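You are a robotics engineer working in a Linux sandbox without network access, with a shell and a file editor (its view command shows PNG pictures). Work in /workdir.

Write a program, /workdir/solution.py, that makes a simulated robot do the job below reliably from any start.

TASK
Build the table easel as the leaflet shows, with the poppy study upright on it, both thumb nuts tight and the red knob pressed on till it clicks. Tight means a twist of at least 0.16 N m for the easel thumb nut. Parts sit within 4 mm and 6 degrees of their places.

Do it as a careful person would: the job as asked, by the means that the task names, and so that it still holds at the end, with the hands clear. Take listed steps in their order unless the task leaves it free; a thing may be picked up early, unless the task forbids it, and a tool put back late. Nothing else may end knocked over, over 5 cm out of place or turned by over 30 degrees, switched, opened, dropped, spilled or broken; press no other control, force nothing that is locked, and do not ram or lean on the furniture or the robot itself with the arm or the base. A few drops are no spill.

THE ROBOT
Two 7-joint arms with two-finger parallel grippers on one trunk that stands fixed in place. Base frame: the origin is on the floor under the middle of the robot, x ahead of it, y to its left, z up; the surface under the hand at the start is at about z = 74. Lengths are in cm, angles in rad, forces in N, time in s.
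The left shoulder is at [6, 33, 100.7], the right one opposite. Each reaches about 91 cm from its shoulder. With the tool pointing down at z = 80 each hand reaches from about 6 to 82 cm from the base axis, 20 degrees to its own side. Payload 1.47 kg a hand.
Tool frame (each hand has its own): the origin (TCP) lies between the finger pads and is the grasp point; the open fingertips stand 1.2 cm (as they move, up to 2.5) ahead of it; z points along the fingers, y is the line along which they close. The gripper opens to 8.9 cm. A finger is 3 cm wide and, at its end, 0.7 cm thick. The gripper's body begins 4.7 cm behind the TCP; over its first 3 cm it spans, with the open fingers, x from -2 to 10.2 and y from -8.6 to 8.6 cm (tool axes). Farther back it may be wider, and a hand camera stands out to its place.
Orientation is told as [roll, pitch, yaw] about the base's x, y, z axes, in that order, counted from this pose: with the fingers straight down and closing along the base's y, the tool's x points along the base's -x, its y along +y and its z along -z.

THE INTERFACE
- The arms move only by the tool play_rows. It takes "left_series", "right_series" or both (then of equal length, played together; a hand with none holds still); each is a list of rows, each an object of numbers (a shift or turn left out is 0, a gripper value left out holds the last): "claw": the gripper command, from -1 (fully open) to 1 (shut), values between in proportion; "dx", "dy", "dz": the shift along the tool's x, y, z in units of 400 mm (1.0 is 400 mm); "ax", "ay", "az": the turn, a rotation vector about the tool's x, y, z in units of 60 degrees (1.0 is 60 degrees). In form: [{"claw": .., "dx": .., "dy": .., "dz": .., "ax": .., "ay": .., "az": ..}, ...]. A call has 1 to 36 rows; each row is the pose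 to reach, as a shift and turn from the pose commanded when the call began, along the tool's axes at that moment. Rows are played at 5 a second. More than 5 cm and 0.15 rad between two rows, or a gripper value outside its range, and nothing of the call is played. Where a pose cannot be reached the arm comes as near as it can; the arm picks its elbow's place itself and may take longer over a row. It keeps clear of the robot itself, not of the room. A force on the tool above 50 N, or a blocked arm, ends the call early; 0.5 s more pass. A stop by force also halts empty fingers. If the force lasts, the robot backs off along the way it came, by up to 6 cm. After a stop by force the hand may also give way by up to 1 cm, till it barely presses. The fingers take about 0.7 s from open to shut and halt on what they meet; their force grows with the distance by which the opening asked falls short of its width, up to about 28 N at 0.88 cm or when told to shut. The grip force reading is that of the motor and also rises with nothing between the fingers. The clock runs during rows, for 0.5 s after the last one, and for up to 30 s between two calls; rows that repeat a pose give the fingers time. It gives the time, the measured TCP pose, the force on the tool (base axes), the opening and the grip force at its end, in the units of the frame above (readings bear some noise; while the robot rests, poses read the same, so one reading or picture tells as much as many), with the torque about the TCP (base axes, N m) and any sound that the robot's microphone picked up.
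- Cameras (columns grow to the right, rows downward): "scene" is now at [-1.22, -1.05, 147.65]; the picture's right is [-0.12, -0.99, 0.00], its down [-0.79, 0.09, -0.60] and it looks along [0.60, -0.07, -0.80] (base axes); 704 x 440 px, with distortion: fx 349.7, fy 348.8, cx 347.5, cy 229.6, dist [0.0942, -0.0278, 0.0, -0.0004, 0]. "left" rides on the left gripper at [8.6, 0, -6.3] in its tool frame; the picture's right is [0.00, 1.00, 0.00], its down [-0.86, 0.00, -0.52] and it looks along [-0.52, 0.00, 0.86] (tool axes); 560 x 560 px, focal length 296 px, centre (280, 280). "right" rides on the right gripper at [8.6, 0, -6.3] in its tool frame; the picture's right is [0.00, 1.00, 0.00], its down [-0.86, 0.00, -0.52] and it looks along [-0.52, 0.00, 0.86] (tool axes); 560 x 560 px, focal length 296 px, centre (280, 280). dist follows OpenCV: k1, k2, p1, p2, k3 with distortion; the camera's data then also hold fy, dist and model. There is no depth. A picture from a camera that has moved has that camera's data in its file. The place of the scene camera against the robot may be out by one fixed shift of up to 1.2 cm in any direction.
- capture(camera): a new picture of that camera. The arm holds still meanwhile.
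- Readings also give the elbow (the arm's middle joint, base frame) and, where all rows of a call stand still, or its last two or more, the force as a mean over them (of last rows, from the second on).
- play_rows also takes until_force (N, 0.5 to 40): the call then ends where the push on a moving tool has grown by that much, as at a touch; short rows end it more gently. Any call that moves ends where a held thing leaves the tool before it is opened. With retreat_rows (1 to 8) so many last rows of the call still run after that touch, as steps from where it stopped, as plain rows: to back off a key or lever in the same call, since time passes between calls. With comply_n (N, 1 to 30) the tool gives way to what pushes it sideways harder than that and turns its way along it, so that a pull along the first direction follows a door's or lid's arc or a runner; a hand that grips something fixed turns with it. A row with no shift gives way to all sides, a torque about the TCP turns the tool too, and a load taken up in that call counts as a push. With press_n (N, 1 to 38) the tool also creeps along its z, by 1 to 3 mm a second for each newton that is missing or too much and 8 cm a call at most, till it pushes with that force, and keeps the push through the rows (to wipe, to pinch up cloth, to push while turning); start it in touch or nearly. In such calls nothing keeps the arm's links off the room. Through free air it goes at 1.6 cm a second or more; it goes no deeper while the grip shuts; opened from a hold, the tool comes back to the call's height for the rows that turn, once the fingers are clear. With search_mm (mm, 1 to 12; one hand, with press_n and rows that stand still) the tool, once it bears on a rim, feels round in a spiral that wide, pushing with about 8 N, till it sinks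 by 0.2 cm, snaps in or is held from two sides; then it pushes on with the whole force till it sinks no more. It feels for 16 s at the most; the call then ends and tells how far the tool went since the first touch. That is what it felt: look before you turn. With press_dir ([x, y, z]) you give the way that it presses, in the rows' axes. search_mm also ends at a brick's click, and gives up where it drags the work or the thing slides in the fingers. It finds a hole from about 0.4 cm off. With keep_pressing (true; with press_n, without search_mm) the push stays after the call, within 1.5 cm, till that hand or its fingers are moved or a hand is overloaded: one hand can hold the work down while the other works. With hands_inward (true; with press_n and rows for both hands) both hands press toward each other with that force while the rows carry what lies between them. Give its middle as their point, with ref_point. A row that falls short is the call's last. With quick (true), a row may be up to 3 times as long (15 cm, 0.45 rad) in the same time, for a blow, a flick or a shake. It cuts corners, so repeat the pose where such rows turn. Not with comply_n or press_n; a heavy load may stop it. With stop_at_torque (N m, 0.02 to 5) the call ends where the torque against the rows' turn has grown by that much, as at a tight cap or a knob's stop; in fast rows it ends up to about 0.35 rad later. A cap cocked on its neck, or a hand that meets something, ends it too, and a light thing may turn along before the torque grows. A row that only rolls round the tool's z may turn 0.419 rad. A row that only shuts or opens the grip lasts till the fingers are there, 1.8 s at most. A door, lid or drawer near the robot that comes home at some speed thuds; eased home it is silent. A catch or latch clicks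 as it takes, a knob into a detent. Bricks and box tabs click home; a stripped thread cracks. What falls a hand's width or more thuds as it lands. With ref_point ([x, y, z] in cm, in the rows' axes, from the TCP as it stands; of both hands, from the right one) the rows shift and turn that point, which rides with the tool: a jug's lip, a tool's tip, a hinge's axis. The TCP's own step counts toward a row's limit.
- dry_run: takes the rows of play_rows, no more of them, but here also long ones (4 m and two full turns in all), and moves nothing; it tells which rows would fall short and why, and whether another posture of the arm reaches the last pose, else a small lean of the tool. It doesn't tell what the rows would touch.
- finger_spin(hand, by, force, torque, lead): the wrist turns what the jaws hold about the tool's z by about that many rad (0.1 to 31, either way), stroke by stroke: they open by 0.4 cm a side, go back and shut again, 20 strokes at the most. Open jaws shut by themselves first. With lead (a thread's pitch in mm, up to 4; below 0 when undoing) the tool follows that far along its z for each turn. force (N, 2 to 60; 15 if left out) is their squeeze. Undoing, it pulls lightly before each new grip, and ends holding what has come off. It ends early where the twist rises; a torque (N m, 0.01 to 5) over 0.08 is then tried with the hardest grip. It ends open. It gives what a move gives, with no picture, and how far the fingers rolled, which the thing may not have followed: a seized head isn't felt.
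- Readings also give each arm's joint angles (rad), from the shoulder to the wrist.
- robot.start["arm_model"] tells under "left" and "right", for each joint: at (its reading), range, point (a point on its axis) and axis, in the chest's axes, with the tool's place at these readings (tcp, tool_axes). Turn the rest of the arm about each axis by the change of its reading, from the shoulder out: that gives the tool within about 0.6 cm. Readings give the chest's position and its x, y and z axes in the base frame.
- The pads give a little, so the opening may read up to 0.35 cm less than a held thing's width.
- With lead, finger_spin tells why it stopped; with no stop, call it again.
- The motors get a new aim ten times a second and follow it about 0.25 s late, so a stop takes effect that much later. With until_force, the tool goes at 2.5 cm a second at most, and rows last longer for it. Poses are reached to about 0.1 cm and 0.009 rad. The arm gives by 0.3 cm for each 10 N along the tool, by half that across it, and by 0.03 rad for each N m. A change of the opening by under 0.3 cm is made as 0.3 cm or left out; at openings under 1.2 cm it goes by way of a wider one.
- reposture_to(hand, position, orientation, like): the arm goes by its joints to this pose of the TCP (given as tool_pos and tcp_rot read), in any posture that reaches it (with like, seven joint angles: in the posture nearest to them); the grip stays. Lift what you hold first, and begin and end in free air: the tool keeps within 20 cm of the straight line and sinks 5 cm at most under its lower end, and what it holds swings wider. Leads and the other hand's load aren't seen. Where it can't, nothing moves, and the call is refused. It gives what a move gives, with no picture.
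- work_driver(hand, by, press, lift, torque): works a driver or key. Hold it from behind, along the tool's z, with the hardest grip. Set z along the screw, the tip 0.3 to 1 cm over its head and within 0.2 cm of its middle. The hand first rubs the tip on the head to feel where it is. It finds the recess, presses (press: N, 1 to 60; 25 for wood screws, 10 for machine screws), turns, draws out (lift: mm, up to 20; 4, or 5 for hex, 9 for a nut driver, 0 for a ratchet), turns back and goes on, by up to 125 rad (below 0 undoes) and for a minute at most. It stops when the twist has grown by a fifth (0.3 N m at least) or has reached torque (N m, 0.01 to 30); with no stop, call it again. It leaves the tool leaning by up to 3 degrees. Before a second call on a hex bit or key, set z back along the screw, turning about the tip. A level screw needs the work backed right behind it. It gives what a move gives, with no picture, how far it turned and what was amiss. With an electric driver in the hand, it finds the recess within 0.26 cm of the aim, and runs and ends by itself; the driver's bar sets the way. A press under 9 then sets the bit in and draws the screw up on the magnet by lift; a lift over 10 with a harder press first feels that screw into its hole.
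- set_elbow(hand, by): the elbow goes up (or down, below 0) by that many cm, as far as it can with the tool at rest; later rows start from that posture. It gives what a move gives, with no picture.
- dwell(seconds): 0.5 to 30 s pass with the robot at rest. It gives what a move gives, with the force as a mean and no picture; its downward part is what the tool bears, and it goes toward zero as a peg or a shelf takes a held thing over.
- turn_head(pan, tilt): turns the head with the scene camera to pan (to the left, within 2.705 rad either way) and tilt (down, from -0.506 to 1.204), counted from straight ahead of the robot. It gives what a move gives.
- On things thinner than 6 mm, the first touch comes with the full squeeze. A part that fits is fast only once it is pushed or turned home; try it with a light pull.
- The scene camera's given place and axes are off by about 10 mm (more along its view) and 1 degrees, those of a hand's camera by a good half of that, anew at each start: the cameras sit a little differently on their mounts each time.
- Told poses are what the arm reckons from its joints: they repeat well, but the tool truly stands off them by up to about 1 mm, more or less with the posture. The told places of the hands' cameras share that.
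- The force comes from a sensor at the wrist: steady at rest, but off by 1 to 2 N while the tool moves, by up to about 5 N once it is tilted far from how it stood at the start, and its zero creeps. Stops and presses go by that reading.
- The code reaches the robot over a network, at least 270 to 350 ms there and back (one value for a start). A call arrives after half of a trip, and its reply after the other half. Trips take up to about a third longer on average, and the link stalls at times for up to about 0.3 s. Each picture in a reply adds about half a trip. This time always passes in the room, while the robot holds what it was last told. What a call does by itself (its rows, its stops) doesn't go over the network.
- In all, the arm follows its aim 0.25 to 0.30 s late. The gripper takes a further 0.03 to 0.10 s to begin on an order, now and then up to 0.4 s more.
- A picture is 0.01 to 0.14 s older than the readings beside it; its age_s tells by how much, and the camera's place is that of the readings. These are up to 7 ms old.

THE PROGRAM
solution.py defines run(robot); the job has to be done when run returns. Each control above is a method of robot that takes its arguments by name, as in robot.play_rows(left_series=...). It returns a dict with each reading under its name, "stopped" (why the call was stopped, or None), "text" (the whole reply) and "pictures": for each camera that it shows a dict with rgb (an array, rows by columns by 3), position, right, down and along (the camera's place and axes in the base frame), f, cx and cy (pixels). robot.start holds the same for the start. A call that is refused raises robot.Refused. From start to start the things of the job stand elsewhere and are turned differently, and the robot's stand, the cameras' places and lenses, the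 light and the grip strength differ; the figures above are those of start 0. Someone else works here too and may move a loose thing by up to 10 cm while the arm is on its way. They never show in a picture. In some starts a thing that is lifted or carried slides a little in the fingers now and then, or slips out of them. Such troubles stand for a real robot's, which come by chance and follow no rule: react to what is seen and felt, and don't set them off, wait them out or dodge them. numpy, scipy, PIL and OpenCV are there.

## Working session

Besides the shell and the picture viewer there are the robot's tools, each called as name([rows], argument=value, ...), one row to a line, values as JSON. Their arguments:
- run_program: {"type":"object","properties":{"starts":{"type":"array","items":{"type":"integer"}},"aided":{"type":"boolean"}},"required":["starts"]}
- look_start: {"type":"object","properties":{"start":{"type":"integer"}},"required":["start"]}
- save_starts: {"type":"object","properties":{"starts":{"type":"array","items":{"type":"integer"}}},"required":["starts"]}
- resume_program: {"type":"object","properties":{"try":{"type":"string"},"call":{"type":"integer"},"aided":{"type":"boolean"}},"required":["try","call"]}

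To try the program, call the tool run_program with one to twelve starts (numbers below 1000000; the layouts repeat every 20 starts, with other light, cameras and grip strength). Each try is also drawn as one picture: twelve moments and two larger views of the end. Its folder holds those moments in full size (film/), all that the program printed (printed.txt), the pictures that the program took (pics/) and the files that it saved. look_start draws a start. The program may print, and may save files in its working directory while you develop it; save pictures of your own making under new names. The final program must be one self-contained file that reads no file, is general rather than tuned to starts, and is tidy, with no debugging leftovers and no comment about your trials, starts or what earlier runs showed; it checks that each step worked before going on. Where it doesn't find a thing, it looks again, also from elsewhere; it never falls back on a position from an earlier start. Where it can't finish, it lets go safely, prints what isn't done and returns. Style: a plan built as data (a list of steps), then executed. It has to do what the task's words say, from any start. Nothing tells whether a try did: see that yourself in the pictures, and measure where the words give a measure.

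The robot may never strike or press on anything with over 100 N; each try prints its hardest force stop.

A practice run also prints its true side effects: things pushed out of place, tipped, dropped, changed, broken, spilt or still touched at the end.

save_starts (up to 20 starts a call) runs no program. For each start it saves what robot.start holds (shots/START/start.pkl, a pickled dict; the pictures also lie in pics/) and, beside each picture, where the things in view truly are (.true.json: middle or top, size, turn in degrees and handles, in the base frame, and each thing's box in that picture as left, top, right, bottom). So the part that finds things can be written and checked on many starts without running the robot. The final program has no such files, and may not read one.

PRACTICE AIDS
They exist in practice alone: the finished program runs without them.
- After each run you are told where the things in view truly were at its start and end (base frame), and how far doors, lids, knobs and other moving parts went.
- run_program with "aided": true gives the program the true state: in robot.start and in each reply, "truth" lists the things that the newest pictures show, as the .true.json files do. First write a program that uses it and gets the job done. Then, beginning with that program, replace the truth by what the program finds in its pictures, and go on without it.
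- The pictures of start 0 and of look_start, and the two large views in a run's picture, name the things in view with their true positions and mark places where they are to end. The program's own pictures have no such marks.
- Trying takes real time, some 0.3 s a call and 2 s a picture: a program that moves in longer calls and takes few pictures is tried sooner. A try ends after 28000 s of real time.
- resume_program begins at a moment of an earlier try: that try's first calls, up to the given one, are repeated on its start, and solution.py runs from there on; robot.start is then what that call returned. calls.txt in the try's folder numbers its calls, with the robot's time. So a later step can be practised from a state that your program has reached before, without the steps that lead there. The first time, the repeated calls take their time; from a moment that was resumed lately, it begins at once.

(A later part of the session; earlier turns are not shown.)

```bash
cd /workdir && cat src/i_handle.py
```

```text
# ---------------------------------------------------------------------------- handling parts

class Handler(Mover):
    """Finds loose parts, takes them up and sets them down."""
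    LIFT = 8 * Z

    def look(self, *arms):
        return [arm.capture(self.other(arm)) for arm in arms]

    def overview(self, arm, spots):
        """Pictures straight down, or nearly so, from camera positions with the hand's yaw and lean."""
        views = []
        for position, yaw, lean in spots:
            T = pose(axes=DOWN) @ turn(Z, yaw) @ turn(Y, lean)
            tools = np.array([shift(*(position - (T @ CAMERA)[:3, 3]))
                              @ T @ turn(Z, slack) for slack in (0, 0.4, -0.4)])
            q, costs = self.postures(arm, tools, self.obstacles(arm))
            best = np.argmin(costs + (0, 1, 1))
            if costs[best] < np.inf:
                self.travel(arm, tools[best], q[best])
                views += self.look(arm)
        return views

    def survey(self, aside=0.0):
        """Pictures of the whole table from both hands."""
        views = []
        for arm, y, side in zip(self.arms, (14, -30), (1, -1)):
            views += self.overview(arm, [((31, y + aside, 116), 0, 0.25),
                                         ((44, y - aside, 116), side * PI / 2, 0.25),
                                         ((60, y + aside, 116), PI, 0.54)])
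        return views

    def views_round(self, point, height=32):
        """Pictures of a place on the table from three sides."""
        arm = self.arms[bool(point[1] < -4)]
        out = (point - arm.linkage.shoulder) * (1, 1, 0)
        middle = arm.linkage.shoulder * (1, 1, 0) + unit(out) * np.clip(np.linalg.norm(out), 32, 58)
        bearing = -np.arctan2(out[1], out[0])
        spots = []
        for swing, lean in ((PI, 0.54), (PI / 2, 0.3), (-PI / 2, 0.3)):
            side = (pose(axes=DOWN) @ turn(Z, bearing + swing))[:3, 0]
            spots.append((middle + (TABLE + height) * Z + side * (0.54 - lean) * height,
                          bearing + swing, lean))
        return self.overview(arm, spots)

    def take_stock(self):
        """Calibrates the cameras and finds everything, looking again for what is missing."""
        scene, views = self.scene, []
        for aside in (0, 9, -9):
            views += self.survey(aside)
            if not scene.base.guess and scene.calibrate(views):
                for arm in self.arms[::-1]:
                    x, y = scene.base.T[:2, 3]
                    views += self.overview(arm, [((min(x - 3, 62), y, 106), PI, 0.54)])
                scene.calibrate(views)
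            if scene.base.guess:
                scene.chart_table(views)
                scene.take_stock(views)
                scene.refine(views)
                scene.chart_table(views)
            LOG("missing", [t.kind.name for t in scene.things if not t.guess])
            if len(scene.known()) == len(scene.things):
                return
        raise Trouble("not found: " + ", ".join(t.kind.name for t in scene.things if not t.guess))

    def relocate(self, thing, near):
        """Looks for a thing that is not where it was thought to be."""
        thing.guess, thing.carrier, views = None, None, []
        for more in (lambda: self.look(*self.arms), lambda: self.views_round(near), self.survey,
                     lambda: self.survey(9)):
            views += more()
            if self.scene.find(thing, views, ways=None):
                LOG("found again:", thing.kind.name, thing.T[:3, 3])
                return
        raise Trouble(f"the {thing.kind.name} cannot be found")

    def picks(self, thing, wishes):
        """Stances for taking a thing where it is."""
        parts = [thing.T @ T for T in thing.kind.turns]
        return self.stances(wishes, parts, self.LIFT, [thing])

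    def sight(self, arm, thing):
        """Measures a loose thing from where the hand stands; tells whether it is there."""
        guess, before, views = thing.guess, thing.guess.T, self.look(arm)
        for wide in (1.5, 4):
            guess.T = before
            if self.scene.measure(views, [thing], wide)[0] > 0.55:
                return True
        guess.T = before
        return False

    def grasp(self, thing, stance):
        """Closes the hand on a thing. If a look shows it elsewhere, it is only found again."""
        arm, grip = stance.arm, stance.grip
        opening = grip.width + 2 * grip.play
        LOG("grasp", thing.kind.name, arm.side, thing.kind.grips.index(grip), round(stance.cost, 2), stance.T[:3, 3])
        self.travel(arm, stance.hover, stance.q, stance.sweep(), opening)
        if not self.sight(arm, thing):
            self.relocate(thing, thing.T[:3, 3])
            return False
        part = thing.T @ thing.kind.turns[stance.tag]
        if thing.kind.axis is not None:
            part = pose(part[:3, 3], aligned(stance.T @ inv(grip.T), part, thing.kind.axis))
        goal = part @ grip.T
        LOG("off by", gap(goal, stance.T))
        if (gap(goal, stance.T) > np.array([1.0, 0.2])).any():
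            return False
        sides = hand_boxes(opening + 2).at(along(goal, self.LIFT, [0.35, 0.6]))
        above = pose(self.LIFT * (1 if sides.touch(self.scene.boxes([thing]), 0.5) else 0.6)) @ goal
        arm.move(above, opening=opening)
        if arm.move(goal, step=0.5, until_force=5) and self.still_there(arm, thing):
            arm.set_fingers(0)
            if -0.5 < arm.opening - grip.width < 0.3:
                thing.set(inv(arm.tool) @ part, arm, shift(0, 0, finger_reach(grip.width) - 0.7))
                arm.load, arm.grip = thing, grip
                return True
            arm.set_fingers(opening)
        LOG("missed")
        arm.move(pose(self.LIFT) @ goal)
        return False

    def still_there(self, arm, thing):
        """Whether a last look from between the open fingers leaves no doubt about the thing."""
        seen, nudge = self.scene.sightings(thing, self.look(arm)), Guess(cm=0.1, rad=0.01)
        seen[0].chain = seen[0].chain + [nudge]
        fit(seen, [nudge])
        LOG("still there", len(seen[0]), support(seen), SHOW([seen[0].view], seen))
        return len(seen[0]) < 40 or support(seen) > 0.45

    def take(self, thing, stance):
        """Grasps and lifts a thing, and sees how it sits in the fingers."""
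        if not self.grasp(thing, stance):
            return False
        arm = stance.arm
        arm.move(pose(Z) @ arm.aim, pose(self.LIFT) @ arm.aim)
        self.check_load(arm)
        return True

    def check_load(self, arm, *others, wide=1.0):
        """Measures the held thing anew, with any things that it is to meet."""
        things = [arm.load, *others]
        if not arm.holds():
            raise Trouble(f"the {arm.load.kind.name} is no longer in the fingers")
        views = self.look(arm, self.other(arm)) if others else self.look(arm)
        guesses = [t.guess for t in things] + [view.chain[1] for view in views]
        before, results = [(g.T, g.home, g.cov) for g in guesses], []
        for bounds in (wide, 3, 8):
            for guess, state in zip(guesses, before):
                guess.T, guess.home, guess.cov = state
            shares = self.scene.measure(views, things, bounds)
            results.append((shares[0] - 0.015 * bounds, shares, [g.T for g in guesses]))
            if results[-1][0] > 0.68:
                break
        _, shares, poses = max(results, key=lambda result: result[0])
        for guess, T in zip(guesses, poses):
            guess.T = T
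        LOG("in hand", to_twist(inv(arm.load.guess.nominal) @ arm.load.guess.T))
        if others and shares[-1] < 0.55:
            raise Trouble("the base is not where it was")

    def held(self, arm):
        """The grip that the hand has on its load, as last seen."""
        return Grip(inv(arm.load.local), arm.grip.width, 0, arm.grip.play)

    def let_go(self, arm, grip):
        arm.load = None
        arm.set_fingers(min(grip.width + 2 * grip.play, WIDE_OPEN))
        self.withdraw(arm, 1.5)

    def set_down(self, arm, stance):
        """Carries the load to a stance over the table and leaves it there."""
        thing = arm.load
        self.travel(arm, stance.hover, stance.q, stance.sweep())
        part = stance.T @ inv(stance.grip.T)
        self.check_load(arm)
        goal = part @ inv(thing.local)
        arm.move(pose(2 * Z) @ goal, pose(0.8 * Z) @ goal, step=2.5)
        arm.move(pose(-0.3 * Z) @ goal, step=0.12, until_force=2.5)
        thing.set(part)
        self.let_go(arm, arm.grip)

    def spots(self, thing, keep_out):
        """Free places on the table for a thing, the likeliest to serve first."""
        scene, kind = self.scene, thing.kind
        x, y = np.mgrid[scene.near_edge + 4:72:3, -54:34:3].reshape(2, -1)
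        points = np.column_stack([x, y, np.full(len(x), TABLE)])
        reach = np.min([np.linalg.norm((points - arm.linkage.shoulder)[:, :2], axis=1)
                        for arm in self.arms], 0)
        cost = 0.03 * np.linalg.norm(points - thing.T[:3, 3], axis=1) + ((reach - 46) / 14) ** 2
        yaws = np.arange(12) * PI / 6 if kind.axis is not Z else [0]
        poses = np.array([pose(p) @ turn(Z, yaw) @ kind.rests[0] for p in points for yaw in yaws])
        boxes = kind.shape.body.at(poses)
        gaps = np.minimum(boxes.clearance(scene.boxes([thing])), boxes.clearance(keep_out) + 1.5)
        cells = np.clip(Chart.cells(boxes.grown(0.8).corners()), 0, np.array(Chart.SIZE) - 1)
        gaps[~ndimage.binary_erosion(scene.bare, iterations=5)[cells[..., 0], cells[..., 1]].all(1)] = 0
        gaps[(boxes.middle - boxes.extent())[:, 1] < -50] = 0
        gaps = gaps.reshape(len(poses), -1).min(1)
        cost = np.repeat(cost, len(yaws)) + 0.5 * (3 - gaps) + self.random.uniform(0, 0.6, len(poses))
        order = np.argsort(cost)
        return poses[order[gaps[order] > 1.5]]

    def putting(self, thing, nows, laters, keep_out):
        """A stance for setting a thing down with one of the wishes in nows (with their costs),
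        such that one of those in laters can take it up again."""
        spots, turns = self.spots(thing, keep_out), thing.kind.turns
        size = 24 if len(turns) < 8 else 4
        for first in range(0, min(len(spots), 8 * size), size):
            parts = [T @ spin for T in spots[first:first + size] for spin in turns]
            again = {}
            for s in self.stances(laters, parts, self.LIFT, [thing])[::-1]:
                again[s.tag // len(turns)] = s.cost + laters[s.arm, s.grip]
            parts = [T for k, T in enumerate(parts) if k // len(turns) in again]
            options = [(s.cost + nows[s.arm, s.grip] + again[sorted(again)[s.tag // len(turns)]], s)
                       for s in (self.stances(nows, parts, self.LIFT, [thing]) if parts else [])]
            if options:
                return min(options, key=lambda option: option[0])[1]
        raise Trouble(f"there is no free place for the {thing.kind.name}")

    def set_aside(self, arm, laters, keep_out):
        self.set_down(arm, self.putting(arm.load, {(arm, self.held(arm)): 0}, laters, keep_out))

    def shift_thing(self, thing, laters, keep_out):
        """Moves a loose thing to a place from which one of the wishes in laters can take it."""
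        for _ in range(4):
            picks = {}
            for s in self.picks(thing, list(itertools.product(self.arms, thing.kind.grips)))[::-1]:
                picks[s.arm, s.grip] = s
            if not picks:
                raise Trouble(f"no hand can get at the {thing.kind.name}")
            nows = {wish: s.cost for wish, s in sorted(picks.items(), key=lambda p: p[1].cost)[:6]}
            put = self.putting(thing, nows, laters, keep_out)
            if self.take(thing, picks[put.arm, put.grip]):
                part = put.T @ inv(put.grip.T)
                found = self.stances([(put.arm, self.held(put.arm))], [part], self.LIFT, [thing])
                if found:
                    self.set_down(put.arm, found[0])
                else:
                    self.set_aside(put.arm, laters, keep_out)
                return
        raise Trouble(f"the {thing.kind.name} could not be taken up")

    def handy(self, kind):
        """The wishes with which a kind of part is usually built in."""
        return {(arm, grip): grip.cost for arm in self.arms for grip in kind.grips if grip.cost < 0.5}

    def clear(self, boxes, keep_out):
        """Moves the loose parts that lie within the boxes to places outside keep_out."""
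        for thing in self.scene.loose():
            if thing.shape.hull.at(thing.T).touch(boxes):
                LOG("clearing", thing.kind.name)
                self.shift_thing(thing, self.handy(thing.kind), keep_out + boxes)
```

```bash
cd /workdir && cat src/j_build.py; cat devrun.py mk.py
```

```text
# ---------------------------------------------------------------------------- the plan

@dataclass(eq=False)
class Step:
    """One step of the leaflet.

    seat: the part's pose on the base. approach: where it comes from, in the base's axes.
    gates: the holes or posts that it meets on the way, each as a list of (point on the part,
    name of an earlier step, point on that step's part). way: its direction of travel, in its own
    axes. finish: the Builder method that brings it home from the last gate.
    """
    name: str
    kind: str
    seat: np.ndarray = None
    approach: tuple = ()
    gates: tuple = ()
    finish: str = "bottom_out"
    way: tuple = (0, 0, -1)
    drop: float = 0.0
    force: float = 8.0


FOOT = 0.8    # height of the uprights' and the mast's feet in the base
O = (0, 0, 0)
SIDES = (("right", 7.5), ("left", -7.5))
PLAN = [
    Step("base", "base"),
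    *(Step(f"{side} upright", "upright", shift(x, 2, FOOT), (0, 0, 5.2),
           [[(O, "base", (x, 2, 2.8))]]) for side, x in SIDES),
    *(Step(f"{side} brace", "brace", shift(x, 4.825, 0.8), (0, 1.8, 5),
           [[((0, 0.225, 0), "base", (x, 5.05, 2.8))]]) for side, x in SIDES),
    *(Step(f"{side} pin", "pin", shift(x, 2, FOOT + 5.6), (0, -6.4, 0),
           [[((0, 2.6, 0), f"{side} upright", (0, -0.8, 5.6))]], "slide_home", (0, 1, 0), force=2.0)
      for side, x in SIDES),
    Step("ledge", "ledge", shift(0, 1.05, FOOT + 6), (0, 0, 16),
         [[((x, 0.95, 0), f"{side} upright", (0, 0, 17.3)) for side, x in SIDES]]),
    Step("mast", "mast", shift(0, 2, FOOT), (0, 0, 10.7),
         [[(O, "ledge", (0, 0.95, 1.4))], [(O, "base", (0, 2, 2.8))]]),
    Step("cross rail", "rail", shift(0, 2, FOOT + 17.3), (0, 0, 9.3),
         [[(O, "mast", (0, 0, 23.6))],
          [((x, 0, 0), f"{side} upright", (0, 0, 19.7)) for side, x in SIDES]]),
    *(Step(f"{side} washer", "washer", shift(x, 2, FOOT + 18.5), (0, 0, 4),
           [[(O, f"{side} upright", (0, 0, 19.7))]], drop=0.35) for side, x in SIDES),
    *(Step(f"{side} thumb nut", "nut", shift(x, 2, FOOT + 18.8), (0, 0, 4),
           [[(O, f"{side} upright", (0, 0, 19.7))]], "screw_down") for side, x in SIDES),
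    Step("poppy study", "study", shift(0, -0.62, FOOT + 7.42) @ turn(X, -0.08), (0, -2, 4),
         [[(O, "ledge", (0, -1.65, 2.2))]]),
    Step("top clamp", "clamp", shift(0, 1.5, FOOT + 20.5), (0, 0, 6.2),
         [[((0, 0.5, 0.6), "mast", (0, 0, 23.6))]]),
    Step("red knob", "knob", shift(0, 2, FOOT + 23.6), (0, 0, 3.6),
         [[(O, "mast", (0, 0, 24.4))]], "click_on"),
    Step("water pot", "pot", shift(-7, -5, 0.8), (0, -1, 5), [[(O, "base", (-7, -5, 2.8))]]),
    Step("brush beaker", "beaker", shift(7, -5, 0.8), (0, -1, 5), [[(O, "base", (7, -5, 2.8))]]),
]


# ---------------------------------------------------------------------------- building

def flat(x, y, yaw):
    return shift(x, y, TABLE) @ turn(Z, yaw)


class Builder(Handler):
    """Carries out the steps of the plan."""
    WORK_ROOM = Boxes.of(((-16, -20, 0), (16, 14, 9)))
    STANDOFF = 0.45

    def __init__(self, robot):
        super().__init__(robot, Scene())
        self.built = {}
        self.site = None

    # ---- the base is turned side-on to the robot, so that one hand has each of its faces

    def base_tracks(self):
        """Ways for the base to a place that suits the hands, as rows of (x, y, yaw), with costs."""
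        T = self.scene.base.T
        start, share = np.r_[T[:2, 3], yaw_of(T)], np.linspace(0, 1, 9)[1:, None]
        goals = [self.site] if self.site is not None else itertools.product(
            np.arange(44, 60, 2.5), np.arange(-16, 6, 3.0), (-0.3, -0.15, 0, 0.15, 0.3))
        for goal in map(np.array, goals):
            ease = (((goal - (51, -6, 0)) / (6, 7, 0.25)) ** 2).sum()
            for dx, dy, turned in [(None, None, 0.5)] + list(
                    itertools.product((-8, -4), (-4, 0, 4), (0, 0.3))) + [(0, 5, 0), (0, -5, 0)]:
                via = (start + goal) / 2 if dx is None else start + (dx, dy, turned * (goal - start)[2])
                length = np.linalg.norm((via - start)[:2]) + np.linalg.norm((goal - via)[:2])
                yield (ease + 0.05 * length + 0.3 * (dx is not None),
                       np.vstack([start + share * (via - start), via + share * (goal - via)]))

    def plan_base(self):
        """The way for the base that disturbs the fewest parts and no fixture."""
        scene, base = self.scene, self.scene.base
        costs, tracks = map(np.array, zip(*self.base_tracks()))
        poses = np.tile(SAME, (tracks[..., 0].size, 1, 1))
        poses[:, :3, :3] = Rotation.from_rotvec(tracks[..., 2].reshape(-1, 1) * Z).as_matrix()
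        poses[:, :3, 3] = np.column_stack([tracks[..., :2].reshape(-1, 2), [TABLE] * len(poses)])
        swept = base.shape.hull.at(poses)
        around = self.WORK_ROOM.at(poses.reshape(len(tracks), -1, 4, 4)[:, -1])
        for thing in scene.known([base]):
            boxes = thing.shape.body.at(thing.T)
            now = base.shape.hull.at(base.T).clearance(boxes)[0]
            gaps = swept.clearance(boxes, 2).reshape(len(tracks), -1)
            movable = thing in scene.loose() and thing.kind.name not in ("study", "pin", "washer")
            costs += (gaps.min(1) < min(1.0, now - 0.2)) * (3 if movable else 100)
            if thing.kind.name in ("study", "leaflet"):
                costs += np.maximum(-around.clearance(boxes, 0), 0) ** 2
        costs += 100 * ((swept.middle - swept.extent())[:, 0].reshape(len(tracks), -1)[:, -1]
                        < scene.near_edge + 0.5)
        LOG("base track", costs.min(), tracks[costs.argmin()][[7, 15]])
        if costs.min() > 100:
            raise Trouble("there is no room to turn the base")
        self.site = tracks[costs.argmin(), -1]
        return [flat(*row) for row in tracks[costs.argmin()]]

    def drag(self, track):
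        """Drags the base along as much of the track as one grip allows."""
        base, options = self.scene.base, []
        obstacles = self.scene.room() + self.scene.boxes([base])
        for stance in self.picks(base, list(itertools.product(self.arms, base.kind.grips))):
            linkage, tools = stance.arm.linkage, np.array(track) @ stance.grip.T
            hand = hand_boxes(stance.grip.width + 2 * stance.grip.play)
            gaps = hand.gaps(tools, obstacles)
            q, count = linkage.follow(stance.q[None], stance.T[None])[0], 0
            for tool, room in zip(tools, gaps):
                q, reached = linkage.follow(q, tool[None], 5)
                if (not reached[0] or room < 0.4 or linkage.strain(q)[0][0] > 2
                        or linkage.links(q).touch(obstacles, 1.5)):
                    break
                count += 1
            options.append((stance.cost - 5 * count / len(track), count, stance))
        _, count, stance = min([o for o in options if o[1]] or [(0, 0, None)], key=lambda o: o[0])
        if not count:
            raise Trouble("no hand can get at the base")
        arm = stance.arm
        swept = hand_boxes(WIDE_OPEN).at(np.array(track[:count]) @ stance.grip.T)
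        if self.other(arm).boxes().touch(swept.grown(12)):
            self.retire(self.other(arm))
        if self.grasp(base, stance):
            LOG("drag", count, "of", len(track))
            try:
                lifted = [pose(0.12 * Z) @ T @ inv(base.local) for T in track[:count]]
                arm.play(arm.path(pose(0.12 * Z) @ arm.aim, *lifted, step=1.8)
                         + [pose(-0.12 * Z) @ lifted[-1]])
            finally:
                base.set(SAME, pivot=SAME)
                T = arm.tool @ inv(stance.grip.T)
                base.guess = Guess(flat(*T[:2, 3], yaw_of(T)))
                self.let_go(arm, stance.grip)
            arm.move(pose(self.LIFT / 2) @ arm.aim)
            self.spread(arm)
            if not self.sight(arm, base):
                self.relocate(base, base.T[:3, 3])

    def place_base(self):
        base = self.scene.base
        for _ in range(7):
            if self.site is not None and (gap(base.T, flat(*self.site)) < np.array([1.2, 0.08])).all():
                base.seat, self.built["base"] = SAME, base
                return
            track = self.plan_base()
            swept = base.shape.hull.at(np.array([base.T] + track))
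            self.clear(base.shape.hull.grown(0.75).at(np.array(track)),
                       swept.grown(2) + self.WORK_ROOM.at(track[-1]))
            self.drag(track)
        raise Trouble("the base could not be turned")

    # ---- fetching a part

    def seatings(self, step, wishes, without):
        """Stances for putting a part in its place. An arm that reaches round to the other arm's
        side of the easel leaves that little room to watch from."""
        base, turns = self.scene.base.T, KINDS[step.kind].turns
        seat = base @ step.seat @ pose(-step.drop * np.array(step.way))
        found = self.stances(wishes, [seat @ T for T in turns], base[:3, :3] @ step.approach, without)
        for s in found:
            wrist = moved(s.T, -22 * Z) - seat[:3, 3]
            s.cost += 0.15 * max(-wrist[1] * np.sign(s.arm.linkage.shoulder[1]), 0)
        return sorted(found, key=lambda stance: stance.cost)

    def fetch(self, step):
        """Gets the step's part into a hand so that it can be put in place; gives that stance."""
        scene, kind = self.scene, KINDS[step.kind]
        wishes = [(arm, grip) for arm in self.arms for grip in kind.grips if grip.cost < 5]
        keep_out = self.WORK_ROOM.at(scene.base.T)
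        for _ in range(8):
            for arm in self.arms:
                if arm.load and arm.load.kind is kind:
                    found = self.seatings(step, [(arm, self.held(arm))], [arm.load])
                    if found:
                        return found[0]
                if arm.load:
                    self.set_aside(arm, self.handy(arm.load.kind), keep_out)
            things = [t for t in scene.loose() if t.kind is kind]
            seatings = self.seatings(step, wishes, things if len(things) == 1 else [])
            finals = {(s.arm, s.grip): s.cost for s in seatings[::-1]}
            if not finals:
                blocked = self.seatings(step, wishes, scene.loose())
                if not blocked:
                    raise Trouble("no hand reaches the place")
                self.clear(blocked[0].sweep().grown(1.2), keep_out)
                continue
            options = [(s.cost + finals[s.arm, s.grip], thing, s)
                       for thing in things for s in self.picks(thing, finals)]
            if options:
                self.take(*min(options, key=lambda option: option[0])[1:])
            else:
                LOG("relay", kind.name)
                self.shift_thing(things[0], finals, keep_out)
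        raise Trouble(f"no {kind.name} could be taken up in a way that serves")

    # ---- putting it in

    def gate_pose(self, step, gate):
        """The pose in which the part just meets a gate."""
        hosts = [self.built[name] for _, name, _ in gate]
        own = np.array([point for point, _, _ in gate], float)
        theirs = np.array([moved(host.T, point) for host, (_, _, point) in zip(hosts, gate)])
        if len(gate) == 1:
            axes = (hosts[0].T @ inv(hosts[0].seat) @ step.seat)[:3, :3]
        else:
            axes = (self.scene.base.T @ step.seat)[:3, :3]
            across = (theirs[0] - theirs[1]) @ axes
            axes = axes @ turn(Z, np.arctan2(across[1], across[0]))[:3, :3]
        return pose(theirs.mean(0) - axes @ own.mean(0), axes)

    def hosts(self, gate):
        return list({self.built[name]: None for name in [n for _, n, _ in gate] + ["base"]})

    def blindness(self, tools, subjects, points, way):
        """How far, in cm, cameras on hands at these poses leave the part's place against its
        hosts in doubt, across its way. Subjects are (shape, pose), the part first."""
        fixed = Boxes.join(shape.core.at(T) for shape, T in subjects) + self.scene.boxes(
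            [arm.load for arm in self.arms], "core")
        hands = Boxes.join(hand_boxes(opening).at(tool)[:-3] for tool, opening in tools)
        total = np.tile(np.eye(3) / 0.3 ** 2, (len(points), 1, 1))
        for tool, _ in tools:
            camera = tool @ CAMERA
            eye, known = camera[:3, 3], np.tile(np.eye(3), (2, len(points), 1, 1))
            for k, (shape, T) in enumerate(subjects):
                edge, tangents = shape.outline(moved(inv(T), eye), 0.03)
                edge, tangents = moved(T, edge), tangents @ T[:3, :3].T
                local = moved(inv(camera), edge)
                keep = (abs(local[:, :2]).max(1) < 0.85 * local[:, 2]) & ~(fixed + hands).hide(edge, eye)
                pull = unit(np.cross(tangents, edge - eye)) * 500 / np.linalg.norm(local, axis=1)[:, None]
                near = keep / (1 + (np.linalg.norm(edge - points[:, None], axis=2) / 3.5) ** 2)
                known[min(k, 1)] += np.einsum("pn,ni,nj->pij", near, pull, pull)
            total += np.linalg.inv(np.linalg.inv(known).sum(0))
        across = np.eye(3) - 0.9 * np.outer(way, way)
        return np.sqrt(np.einsum("ij,pji->p", across, np.linalg.inv(total)).max())

    def watch(self, step, gate, stance):
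        """Brings the free hand's camera to where it best sees the part meet the gate."""
        arm, watcher = stance.arm, self.other(stance.arm)
        meeting = self.gate_pose(step, gate)
        way = meeting[:3, :3] @ step.way
        part = pose(-self.STANDOFF * way) @ meeting
        holder = part @ arm.load.kind.turns[stance.tag] @ inv(arm.load.local)
        points = moved(meeting, [point for point, _, _ in gate])
        subjects = [(arm.load.shape, part)] + [(host.shape, host.T) for host in self.hosts(gate)]
        taken = stance.sweep() + arm.boxes() + arm.load.shape.hull.at(part)
        spread = np.ptp(points, axis=0).max()

        def flaw(tool):
            return 40 * self.blindness([(holder, arm.opening), (tool, WIDE_OPEN)], subjects, points, way)

        if not self.take_viewpoint(watcher, points.mean(0), taken, flaw,
                                   reach=(14 + spread / 4, 24 + spread / 4)):
            self.retire(watcher)

    def line_up(self, step, gate, stance):
        """Brings the part to just before a gate, by sight; gives the way and the distance left."""
        arm, thing = stance.arm, stance.arm.load
        own = [point for point, _, _ in gate]
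        for attempt in range(7):
            self.check_load(arm, *self.hosts(gate), wide=0.5 if attempt else 1.0)
            wanted = self.gate_pose(step, gate) @ pose(-self.STANDOFF * np.array(step.way))
            now = thing.T @ inv(thing.kind.turns[stance.tag])
            off = moved(inv(wanted) @ now, own) - own
            way, ahead = wanted[:3, :3] @ step.way, (off @ step.way).mean()
            aside = np.linalg.norm(np.cross(off, step.way), axis=1).max()
            LOG("line up", off.round(3).tolist(), to_twist(inv(wanted) @ now)[3:])
            if aside < 0.04 + 0.03 * attempt and abs(ahead) < 0.25 and gap(wanted, now)[1] < 0.025:
                return way, self.STANDOFF - ahead
            goal = wanted @ inv(now) @ arm.tool
            detour = [pose(way * max(ahead, -2.5)) @ goal] if ahead < -1.5 else []
            arm.move(*detour, goal, step=1.2)
        raise Trouble(f"the {step.kind} cannot be lined up")

    def push(self, arm, way, distance, force, step=0.1):
        """Moves along a way until the push grows by force; gives how far the tool went."""
        start = arm.tool[:3, 3]
        arm.move(pose(distance * way) @ arm.aim, step=step, until_force=force)
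        LOG("pushed", round((arm.tool[:3, 3] - start) @ way, 2), "of", round(distance, 2))
        return (arm.tool[:3, 3] - start) @ way

    def feel(self, arm, way, force):
        """Lets the part feel round for its hole; gives how far it went on."""
        start = arm.tool[:3, 3]
        if force > 7:
            arm.press([arm.aim], way, force, search_mm=3)
        else:
            side = unit(np.cross(way, (1, 2, 3)))
            spiral = [pose(0.03 * np.sqrt(k) * moved(turn(way, 2.2 * np.sqrt(8 * k)), side)) @ arm.aim
                      for k in range(30)]
            arm.press(spiral + [arm.aim] * 2, way, force)
        LOG("felt", arm.tool[:3, 3] - start, arm.force)
        return (arm.tool[:3, 3] - start) @ way

    def enter(self, step, gate, stance):
        """Gets the part into a gate; gives the way and how deep it went."""
        arm = stance.arm
        for attempt in range(4):
            way, before = self.line_up(step, gate, stance)
            depth = self.push(arm, way, before + 0.6, min(step.force, 3)) - before
            if depth < 0.35:
                depth += self.feel(arm, way, step.force)
            if depth > 0.35:
                return way, depth
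            arm.move(pose(-(depth + self.STANDOFF) * way) @ arm.aim)
        raise Trouble(f"the {step.kind} does not go in")

    def remaining(self, step, gate):
        """How far the part travels from a gate to its seat."""
        point, name, host_point = gate[0]
        way = step.seat[:3, :3] @ step.way
        return (moved(step.seat, point) - moved(self.built[name].seat, host_point)) @ way

    def bottom_out(self, step, stance):
        gate = step.gates[-1]
        way, depth = self.enter(step, gate, stance)
        left = self.remaining(step, gate) - step.drop - depth
        if left > 0.9:
            left -= self.push(stance.arm, way, left - 0.5, 7, step=0.4)
        if left > -0.3:
            left -= self.push(stance.arm, way, left + 0.4, 4)
        LOG("left", left)
        if left > 0.35:
            raise Trouble(f"the {step.kind} is stuck on its way")

    def slide_home(self, step, stance):
        gate = step.gates[-1]
        way, depth = self.enter(step, gate, stance)
        left = self.remaining(step, gate) - depth
        if left - self.push(stance.arm, way, left, 4, step=0.25) > 0.25:
            raise Trouble(f"the {step.kind} is stuck on its way")

    def screw_down(self, step, stance):
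        arm = stance.arm
        way, before = self.line_up(step, step.gates[-1], stance)
        self.push(arm, way, before + 0.5, 3)
        for _ in range(5):
            arm.command("finger_spin", hand=arm.side, by=25, lead=1.0, torque=0.22)
            arm.aim = arm.tool
            LOG(arm.reply["text"][:400], arm.tool[:3, 3], {k: v for k, v in arm.reply.items() if not k.startswith(("left", "right", "chest", "text", "pict", "truth"))})
            if arm.reply["stopped"]:
                break

    def click_on(self, step, stance):
        arm = stance.arm
        way, before = self.line_up(step, step.gates[-1], stance)
        self.push(arm, way, before + 2.0, 30)
        LOG(arm.reply["text"][:400], arm.tool[:3, 3], {k: v for k, v in arm.reply.items() if not k.startswith(("left", "right", "chest", "text", "pict", "truth"))})

    def put_in(self, step):
        stance = self.fetch(step)
        arm, thing = stance.arm, stance.arm.load
        LOG("seating", arm.side, round(stance.cost, 2))
        self.travel(arm, stance.hover, stance.q, stance.sweep())
        for gate in step.gates:
            self.watch(step, gate, stance)
            if gate is not step.gates[-1]:
                self.enter(step, gate, stance)
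        getattr(self, step.finish)(step, stance)
        thing.seat = step.seat
        thing.set(step.seat, self.scene.base, step.seat)
        self.built[step.name] = thing
        self.let_go(arm, arm.grip)
        self.spread(arm)
        self.scene.measure(self.look(*self.arms), [thing, self.scene.base], 2)
        LOG("seated", step.name, to_twist(inv(step.seat) @ thing.local))

    def recover(self):
        """Backs both hands off and finds out where things are after a mishap."""
        scene, near = self.scene, self.scene.base.T[:3, 3] if self.scene.base.guess else 50 * X
        for arm in self.arms:
            if arm.load:
                arm.play([arm.aim] * 3, 0)
            if arm.load and not arm.holds():
                arm.load.guess, arm.load, near = None, None, arm.tool[:3, 3]
            self.withdraw(arm, 1.5)
            self.spread(arm)
        for thing in scene.things:
            if not thing.guess:
                self.relocate(thing, near)

    def do(self, step):
        """Carries out a step, starting it afresh after a mishap."""
        for attempt in range(4):
            try:
                if attempt:
                    self.recover()
                return self.place_base() if step.kind == "base" else self.put_in(step)
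            except Trouble as trouble:
                LOG("TROUBLE", trouble)
                reason = str(trouble)
        raise Trouble(reason)
# development harness, appended to the sources by mk.py
import pickle, time, traceback, os
_F = open("dbg.txt", "w"); _ROBOT = [None]; _N = [0]
def _fmt(x):
    if isinstance(x, np.ndarray): return np.array2string(x, precision=3, suppress_small=True, max_line_width=300).replace("\n", "")
    if isinstance(x, (float, np.floating)): return f"{x:.3f}"
    if isinstance(x, (tuple, list)): return "[" + " ".join(map(_fmt, x)) + "]"
    return str(x)
def LOG(*a):
    r = _ROBOT[0]; _F.write(f"{r.n:4d} {r.t:6.1f} " + " ".join(map(_fmt, a)) + "\n"); _F.flush()
def SHOW(views, sightings):
    _N[0] += 1
    out = []
    for v in views:
        out.append((v.call, [(s.linearise([])[0].astype('f4'), s.miss.astype('f4'), s.trust.astype('f4')) for s in sightings if s.view is v and len(s)]))
    with open("show.pkl", "ab") as f: pickle.dump((_N[0], out), f)
    return f"#{_N[0]}"
_capture = Arm.capture
def _cap(self, other):
    v = _capture(self, other); v.call = _ROBOT[0].n; return v
Arm.capture = _cap
def save_state(b, name):
    sc = b.scene; ref = lambda c: None if c is None else ('base' if c is sc.base else c.side)
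    st = dict(things=[(ref(t.carrier), None if t.guess is None else (t.guess.T, t.guess.nominal), t.offset, t.seat) for t in sc.things],
              top=sc.top, bare=sc.bare, edge=sc.near_edge, site=b.site, built={k: sc.things.index(t) for k, t in b.built.items()},
              mounts=[a.mount.T for a in b.arms], model={k: _START[k] for k in ("arm_model", "chest position", "chest axes")},
              pos=[_ROBOT[0].last[s + "_tool_pos"] for s in ("left", "right")], call=_ROBOT[0].n)
    pickle.dump(st, open(f"state_{name.replace(' ', '_')}.pkl", "wb")); LOG("STATE", name)
def load_state(b, st):
    sc = b.scene
    for t, (c, g, o, seat) in zip(sc.things, st["things"]):
        t.carrier = sc.base if c == 'base' else None; t.offset = o; t.seat = seat
        if g is not None: t.guess = Guess(g[1]); t.guess.T = g[0]
    sc.top, sc.bare, sc.near_edge, b.site = st["top"], st["bare"], st["edge"], st["site"]
    b.built = {k: sc.things[i] for k, i in st["built"].items()}
    for a, T in zip(b.arms, st["mounts"]): a.mount.T = T
def run(robot):
    global _START
    robot = _ROBOT[0] = Logged(robot); st = None
    if RESUME:
        st = pickle.load(open(RESUME, "rb")); robot.start = {**st["model"], **robot.start}; robot.n = st["call"]
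    _START = robot.start
    b = Builder(robot); done = None
    try:
        if st: load_state(b, st)
        else: b.take_stock(); save_state(b, "stock")
        for step in PLAN:
            if step.name in b.built: continue
            LOG("==== STEP", step.name)
            b.do(step); done = step.name; save_state(b, step.name)
            if step.name == UNTIL: break
    except Trouble as e:
        LOG("TROUBLE", traceback.format_exc()); print("trouble:", e)
    except Exception as e:
        LOG("CRASH", traceback.format_exc()); print("crash:", repr(e))
    print("done up to", done, "t", robot.t, "wall", round(time.time() - robot.t0))
"""mk.py [until] [resume state]: writes the development solution.py"""
import sys, dev
until=sys.argv[1] if len(sys.argv)>1 else ''; res=sys.argv[2] if len(sys.argv)>2 else ''
extra=open(sys.argv[3]).read() if len(sys.argv)>3 else ''
open('/workdir/solution.py','w').write(dev.source()+open('logger.py').read()+open('devrun.py').read()+f'UNTIL={until!r}\nRESUME={res and "/workdir/"+res!r}\n'+extra)
```

```bash
cd /workdir && cat sh.py | head -50; python3 sh.py 013_start9 7 11 12 15 -s 1.0
```

```text
"""sh.py rundir n [n...] : overlays of measurement numbers (show.pkl) -> v/s.png ; options -s scale -f (full frame)"""
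from dev import *
a=sys.argv[1:]; scale=3; full='-f' in a; a=[x for x in a if x!='-f']; raw='-r' in a; a=[x for x in a if x!='-r']; box=None
if '-s' in a: i=a.index('-s'); scale=float(a[i+1]); del a[i:i+2]
if '-b' in a: i=a.index('-b'); box=int(a[i+1]); del a[i:i+2]
ims=[];labs=[]
for x in a:
    if not x.lstrip('c').isdigit():
        d=x if x.startswith('runs') else 'runs/'+x; L={e[0]:e for e in log(d)}; S={}
        if os.path.exists(d+'/show.pkl'):
            f=open(d+'/show.pkl','rb')
            while 1:
                try: n,o=pickle.load(f); S[n]=o
                except Exception: break
        continue
    for call,ss in (S[int(x)] if x.isdigit() else [(int(x[1:]),[])]):
        im=cv2.imread(L[call][3]['file']); im=cv2.resize(im,None,fx=scale,fy=scale,interpolation=cv2.INTER_CUBIC); im=(255*(im/255.)**.8).astype(np.uint8).copy()
        for px,miss,trust in ss if not raw else []:
            for p,m,t in zip(px,miss,trust): cv2.circle(im,tuple(np.round(((p+.5)*scale-.5)*16).astype(int)),14,(0,255,0) if abs(m)<1.2 and t>.3 else (0,0,255),-1,cv2.LINE_AA,4)
        if ss and not full:
            p=ss[0][0]; lo=p.min(0)-35; hi=p.max(0)+35
            if box: c=(lo+hi)/2; lo=c-box/2; hi=c+box/2
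            lo=(np.maximum(lo,0)*scale).astype(int); hi=(hi*scale).astype(int); im=im[lo[1]:hi[1],lo[0]:hi[0]]
        ims.append(im); labs.append(f'{d[5:]} #{x} c{call}')
tile(ims,'v/s.png',1700,labs)
```

View /workdir/v/s.png

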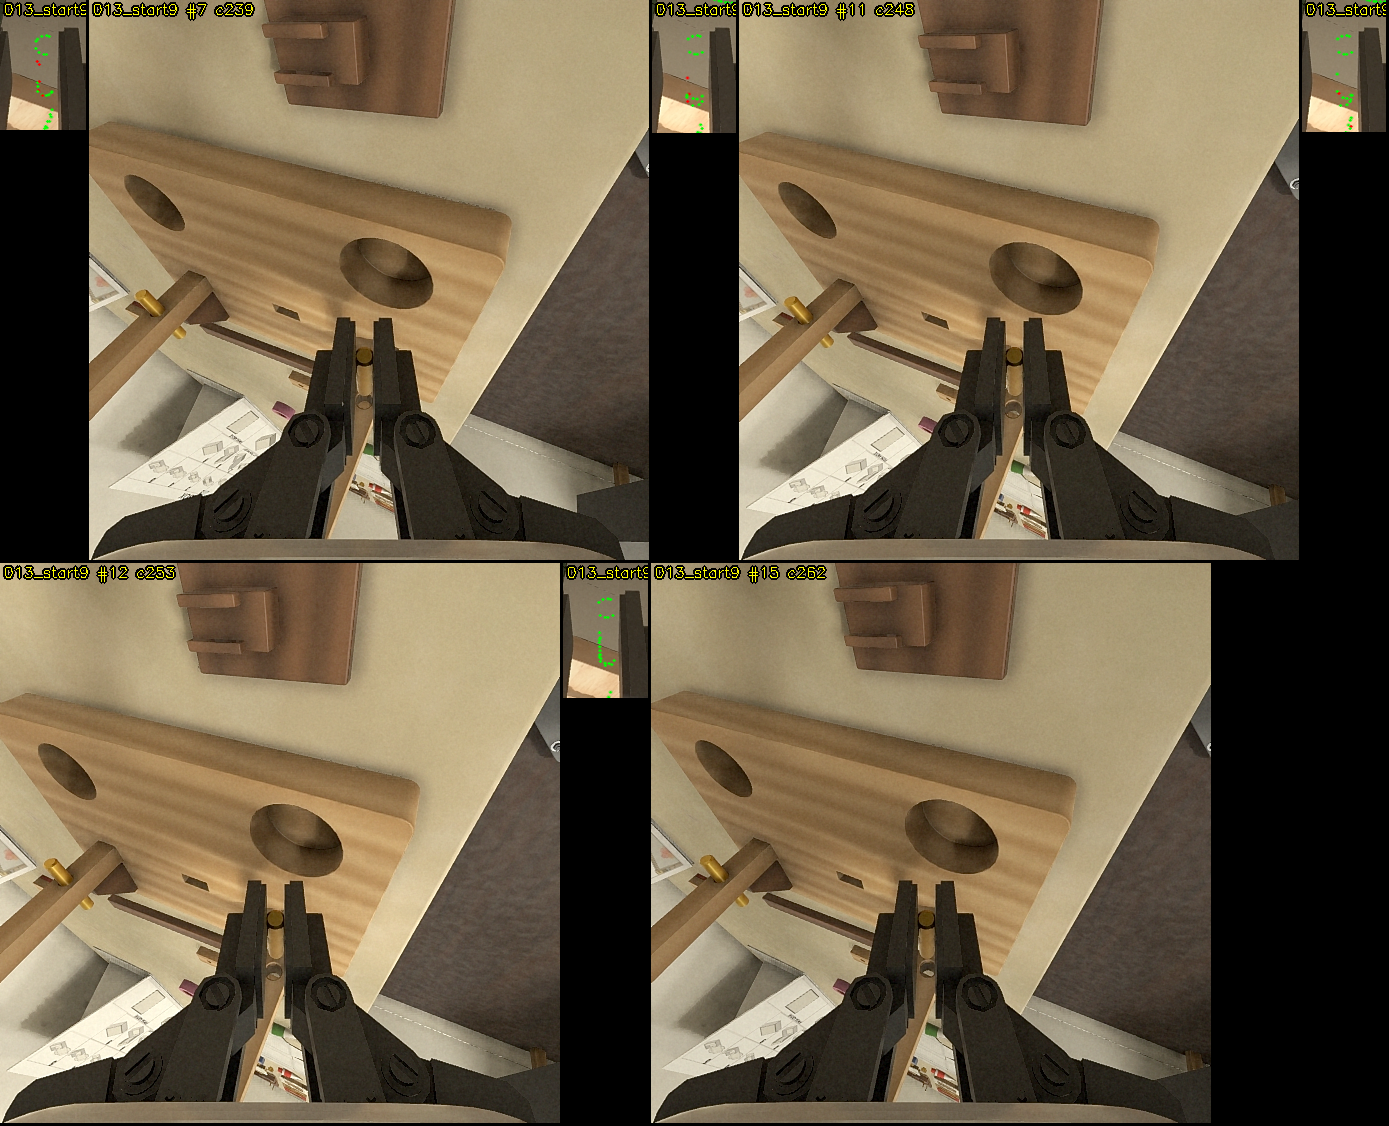

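```bash
cd /workdir && cat logger.py; cat dev.py | head -60; ls runs/013_start9 runs/013_start9/pics | head -30; sed -n 1,30p runs/013_start9/calls.txt | cut -c1-150
```

```text
import pickle, time, os
class Logged:
    """development only: records every call"""
    def __init__(s, robot):
        s.r = robot; s.start = robot.start; s.Refused = robot.Refused; s.n = 0; s.t = robot.start.get("time_s", 0); s.t0 = time.time()
        s.last = robot.start; s.f = open("log.pkl", "wb"); s.put("start", {}, robot.start)
    def put(s, name, k, o):
        if isinstance(o, dict):
            o = dict(o); o["pictures"] = {c: {a: b for a, b in p.items() if a != "rgb"} for c, p in (o.get("pictures") or {}).items()}
        pickle.dump((s.n, name, k, o), s.f); s.f.flush()
    def __getattr__(s, name):
        f = getattr(s.r, name)
        def g(**k):
            s.n += 1
            try: o = f(**k)
            except s.Refused as e:
                s.put(name, k, str(e)); raise
            s.t = o.get("time_s", s.t); s.put(name, k, o)
            if "left_tool_pos" in o: s.last = o
            return o
        return g
"""development helpers (not part of the solution)"""
import glob,pickle,json,sys,os,time
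import numpy as np, cv2
from geo import load, loadpic
def source(parts=None):
    return ''.join(open(f).read() for f in sorted(glob.glob('/workdir/src/[a-y]_*.py')) if parts is None or os.path.basename(f)[0] in parts)
def overlay(sightings,scale=2,crop=None,view=None,gamma=0.8):
    v=view or sightings[0].view
    im=cv2.resize(v.rgb[:,:,::-1],None,fx=scale,fy=scale,interpolation=cv2.INTER_CUBIC); im=(255*(im/255.)**gamma).astype(np.uint8).copy()
    allp=[]
    for s in sightings:
        if s.view is not v or not len(s): continue
        px,n,_=s.linearise([]); allp.append(px)
        for p,m,t in zip(px,s.miss,s.trust):
            c=(0,255,0) if abs(m)<1.2 and t>0.3 else (0,0,255)
            cv2.circle(im,tuple(np.round(((p+.5)*scale-.5)*16).astype(int)),14,c,-1,cv2.LINE_AA,4)
    if crop is True and allp:
        a=np.vstack(allp); lo=np.maximum(a.min(0)-15,0); hi=a.max(0)+15; crop=(lo[0],hi[0],lo[1],hi[1])
    if crop is not None and crop is not True:
        x0,x1,y0,y1=[int(k*scale) for k in crop]; im=im[y0:y1,x0:x1]
    return im
def tile(ims,out,width=2000,labels=None):
    rows=[];cur=[];w=0
    for k,i in enumerate(ims):
        if labels is not None:
            i=i.copy(); cv2.putText(i,str(labels[k]),(3,14),0,0.5,(0,0,0),3); cv2.putText(i,str(labels[k]),(3,14),0,0.5,(0,255,255),1)
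        if cur and w+i.shape[1]>width: rows.append(cur);cur=[];w=0
        cur.append(i);w+=i.shape[1]+3
    rows.append(cur); R=[]
    for r in rows:
        h=max(i.shape[0] for i in r); R.append(np.hstack([np.pad(i,((0,h-i.shape[0]+3),(0,3),(0,0))) for i in r]))
    w=max(r.shape[1] for r in R); cv2.imwrite(out,np.vstack([np.pad(r,((0,0),(0,w-r.shape[1]),(0,0))) for r in R]))
np.set_printoptions(precision=3,suppress=True,linewidth=200)
def log(d):
    f=open(d+'/log.pkl','rb'); o=[]
    while 1:
        try: o.append(pickle.load(f))
        except (EOFError,pickle.UnpicklingError): break
    files=sorted((g for g in glob.glob(d+'/pics/*.png') if int(os.path.basename(g).split('_')[0])>0),key=lambda g:int(os.path.basename(g).split('_')[0]))
    caps=[e for e in o if e[1]=='capture' and isinstance(e[3],dict)]
    for e,g in zip(caps,files): e[3]['file']=g
    return o
def picture(d,entry):
    n,name,k,o=entry; side=k['camera']; assert side in o['file']; p=dict(o['pictures'][side]); p['rgb']=cv2.imread(o['file'])[:,:,::-1].copy(); return p
runs/013_start9:
calls.txt
dbg.txt
film
film.png
log.pkl
pics
printed.txt
show.pkl
solution.py

runs/013_start9/pics:
250_right.json
250_right.png
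255_right.json
255_right.png
258_right.json
258_right.png
265_left.json
265_left.png
269_left.json
269_left.png
272_left.json
272_left.png
274_left.json
274_left.png
275_right.json
275_right.png
277_left.json
277_left.png
1 1.3 s reposture_to
2 1.6 s capture
3 8.5 s reposture_to
4 8.8 s capture
5 12.0 s reposture_to
6 12.4 s capture
7 19.6 s reposture_to
8 19.9 s capture
9 26.6 s reposture_to
10 26.9 s capture
11 30.4 s reposture_to
12 30.8 s capture
13 33.7 s reposture_to
14 36.5 s reposture_to
15 36.9 s capture
16 39.3 s reposture_to
17 41.8 s reposture_to
18 42.1 s capture
19 53.0 s reposture_to
20 55.3 s reposture_to
21 55.7 s capture
22 58.4 s play_rows
23 61.3 s play_rows
24 62.8 s play_rows
25 64.3 s play_rows
26 64.7 s capture
27 67.1 s reposture_to
28 68.5 s reposture_to
29 68.9 s capture
30 70.8 s play_rows
```

```bash
cd /workdir && python3 - <<'E'
from dev import *
L=log('runs/013_start9')
caps=[e for e in L if e[1]=='capture']
print(len(caps),len(glob.glob('runs/013_start9/pics/*.png')))
for e in caps[:14]: print(e[0],e[2],e[3].get('file'))
E
ls runs/013_start9/pics/*.png | sort -t/ -k4 -n | head -20 | tr '\n' ' '
```

```text
71 72
217 {'camera': 'right'} runs/013_start9/pics/250_right.png
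220 {'camera': 'right'} runs/013_start9/pics/255_right.png
227 {'camera': 'left'} runs/013_start9/pics/258_right.png
230 {'camera': 'left'} runs/013_start9/pics/265_left.png
233 {'camera': 'left'} runs/013_start9/pics/269_left.png
235 {'camera': 'left'} runs/013_start9/pics/272_left.png
236 {'camera': 'right'} runs/013_start9/pics/274_left.png
238 {'camera': 'left'} runs/013_start9/pics/275_right.png
239 {'camera': 'right'} runs/013_start9/pics/277_left.png
241 {'camera': 'left'} runs/013_start9/pics/278_right.png
242 {'camera': 'right'} runs/013_start9/pics/280_left.png
244 {'camera': 'left'} runs/013_start9/pics/281_right.png
245 {'camera': 'right'} runs/013_start9/pics/283_left.png
247 {'camera': 'left'} runs/013_start9/pics/284_right.png
runs/013_start9/pics/250_right.png runs/013_start9/pics/255_right.png runs/013_start9/pics/258_right.png runs/013_start9/pics/265_left.png runs/013_start9/pics/269_left.png runs/013_start9/pics/272_left.png runs/013_start9/pics/274_left.png runs/013_start9/pics/275_right.png runs/013_start9/pics/277_left.png runs/013_start9/pics/278_right.png runs/013_start9/pics/280_left.png runs/013_start9/pics/281_right.png runs/013_start9/pics/283_left.png runs/013_start9/pics/284_right.png runs/013_start9/pics/286_left.png runs/013_start9/pics/287_right.png runs/013_start9/pics/292_left.png runs/013_start9/pics/293_right.png runs/013_start9/pics/295_left.png runs/013_start9/pics/296_right.png 
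```

```bash
cd /workdir && python3 - <<'E'
from ed import *
sub('dev.py',"for e,g in zip(caps,files): e[3]['file']=g","for e,g in zip(caps,files[-len(caps):]): e[3]['file']=g")
E
python3 sh.py 013_start9 7 11 12 15 26 -s 4 -b 110; cp v/s.png v/s1.png;  python3 sh.py 013_start9 c239 -s 1
```

```text
Traceback (most recent call last):
  File "<stdin>", line 2, in <module>
  File "/workdir/ed.py", line 3, in sub
    s=open(f).read(); assert s.count(a)>=1,(f,a); assert n!=1 or s.count(a)==1,('ambiguous',f,a); open(f,'w').write(s.replace(a,b))
      ~~~~^^^
FileNotFoundError: [Errno 2] No such file or directory: '/workdir/src/dev.py'
```

View /workdir/v/s1.png

```text
read_image /workdir/v/s1.png failed: ret.returncode=1, ret.stderr=b'convert: the picture is 2243x13430 pixels; each side may be at most 4096\n'
```

```bash
cd /workdir && sed -i "s/for e,g in zip(caps,files): e\[3\]\['file'\]=g/for e,g in zip(caps,files[-len(caps):]): e[3]['file']=g/" dev.py && sed -i "s/        if ss and not full:/        if not ss and x.isdigit() and not full: continue\n        if ss and not full:/" sh.py
python3 sh.py 013_start9 7 11 12 15 26 33 -s 4 -b 120; cp v/s.png v/s1.png; python3 sh.py 013_start9 c239 c308 -s 1
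```

```text
(no output)
```

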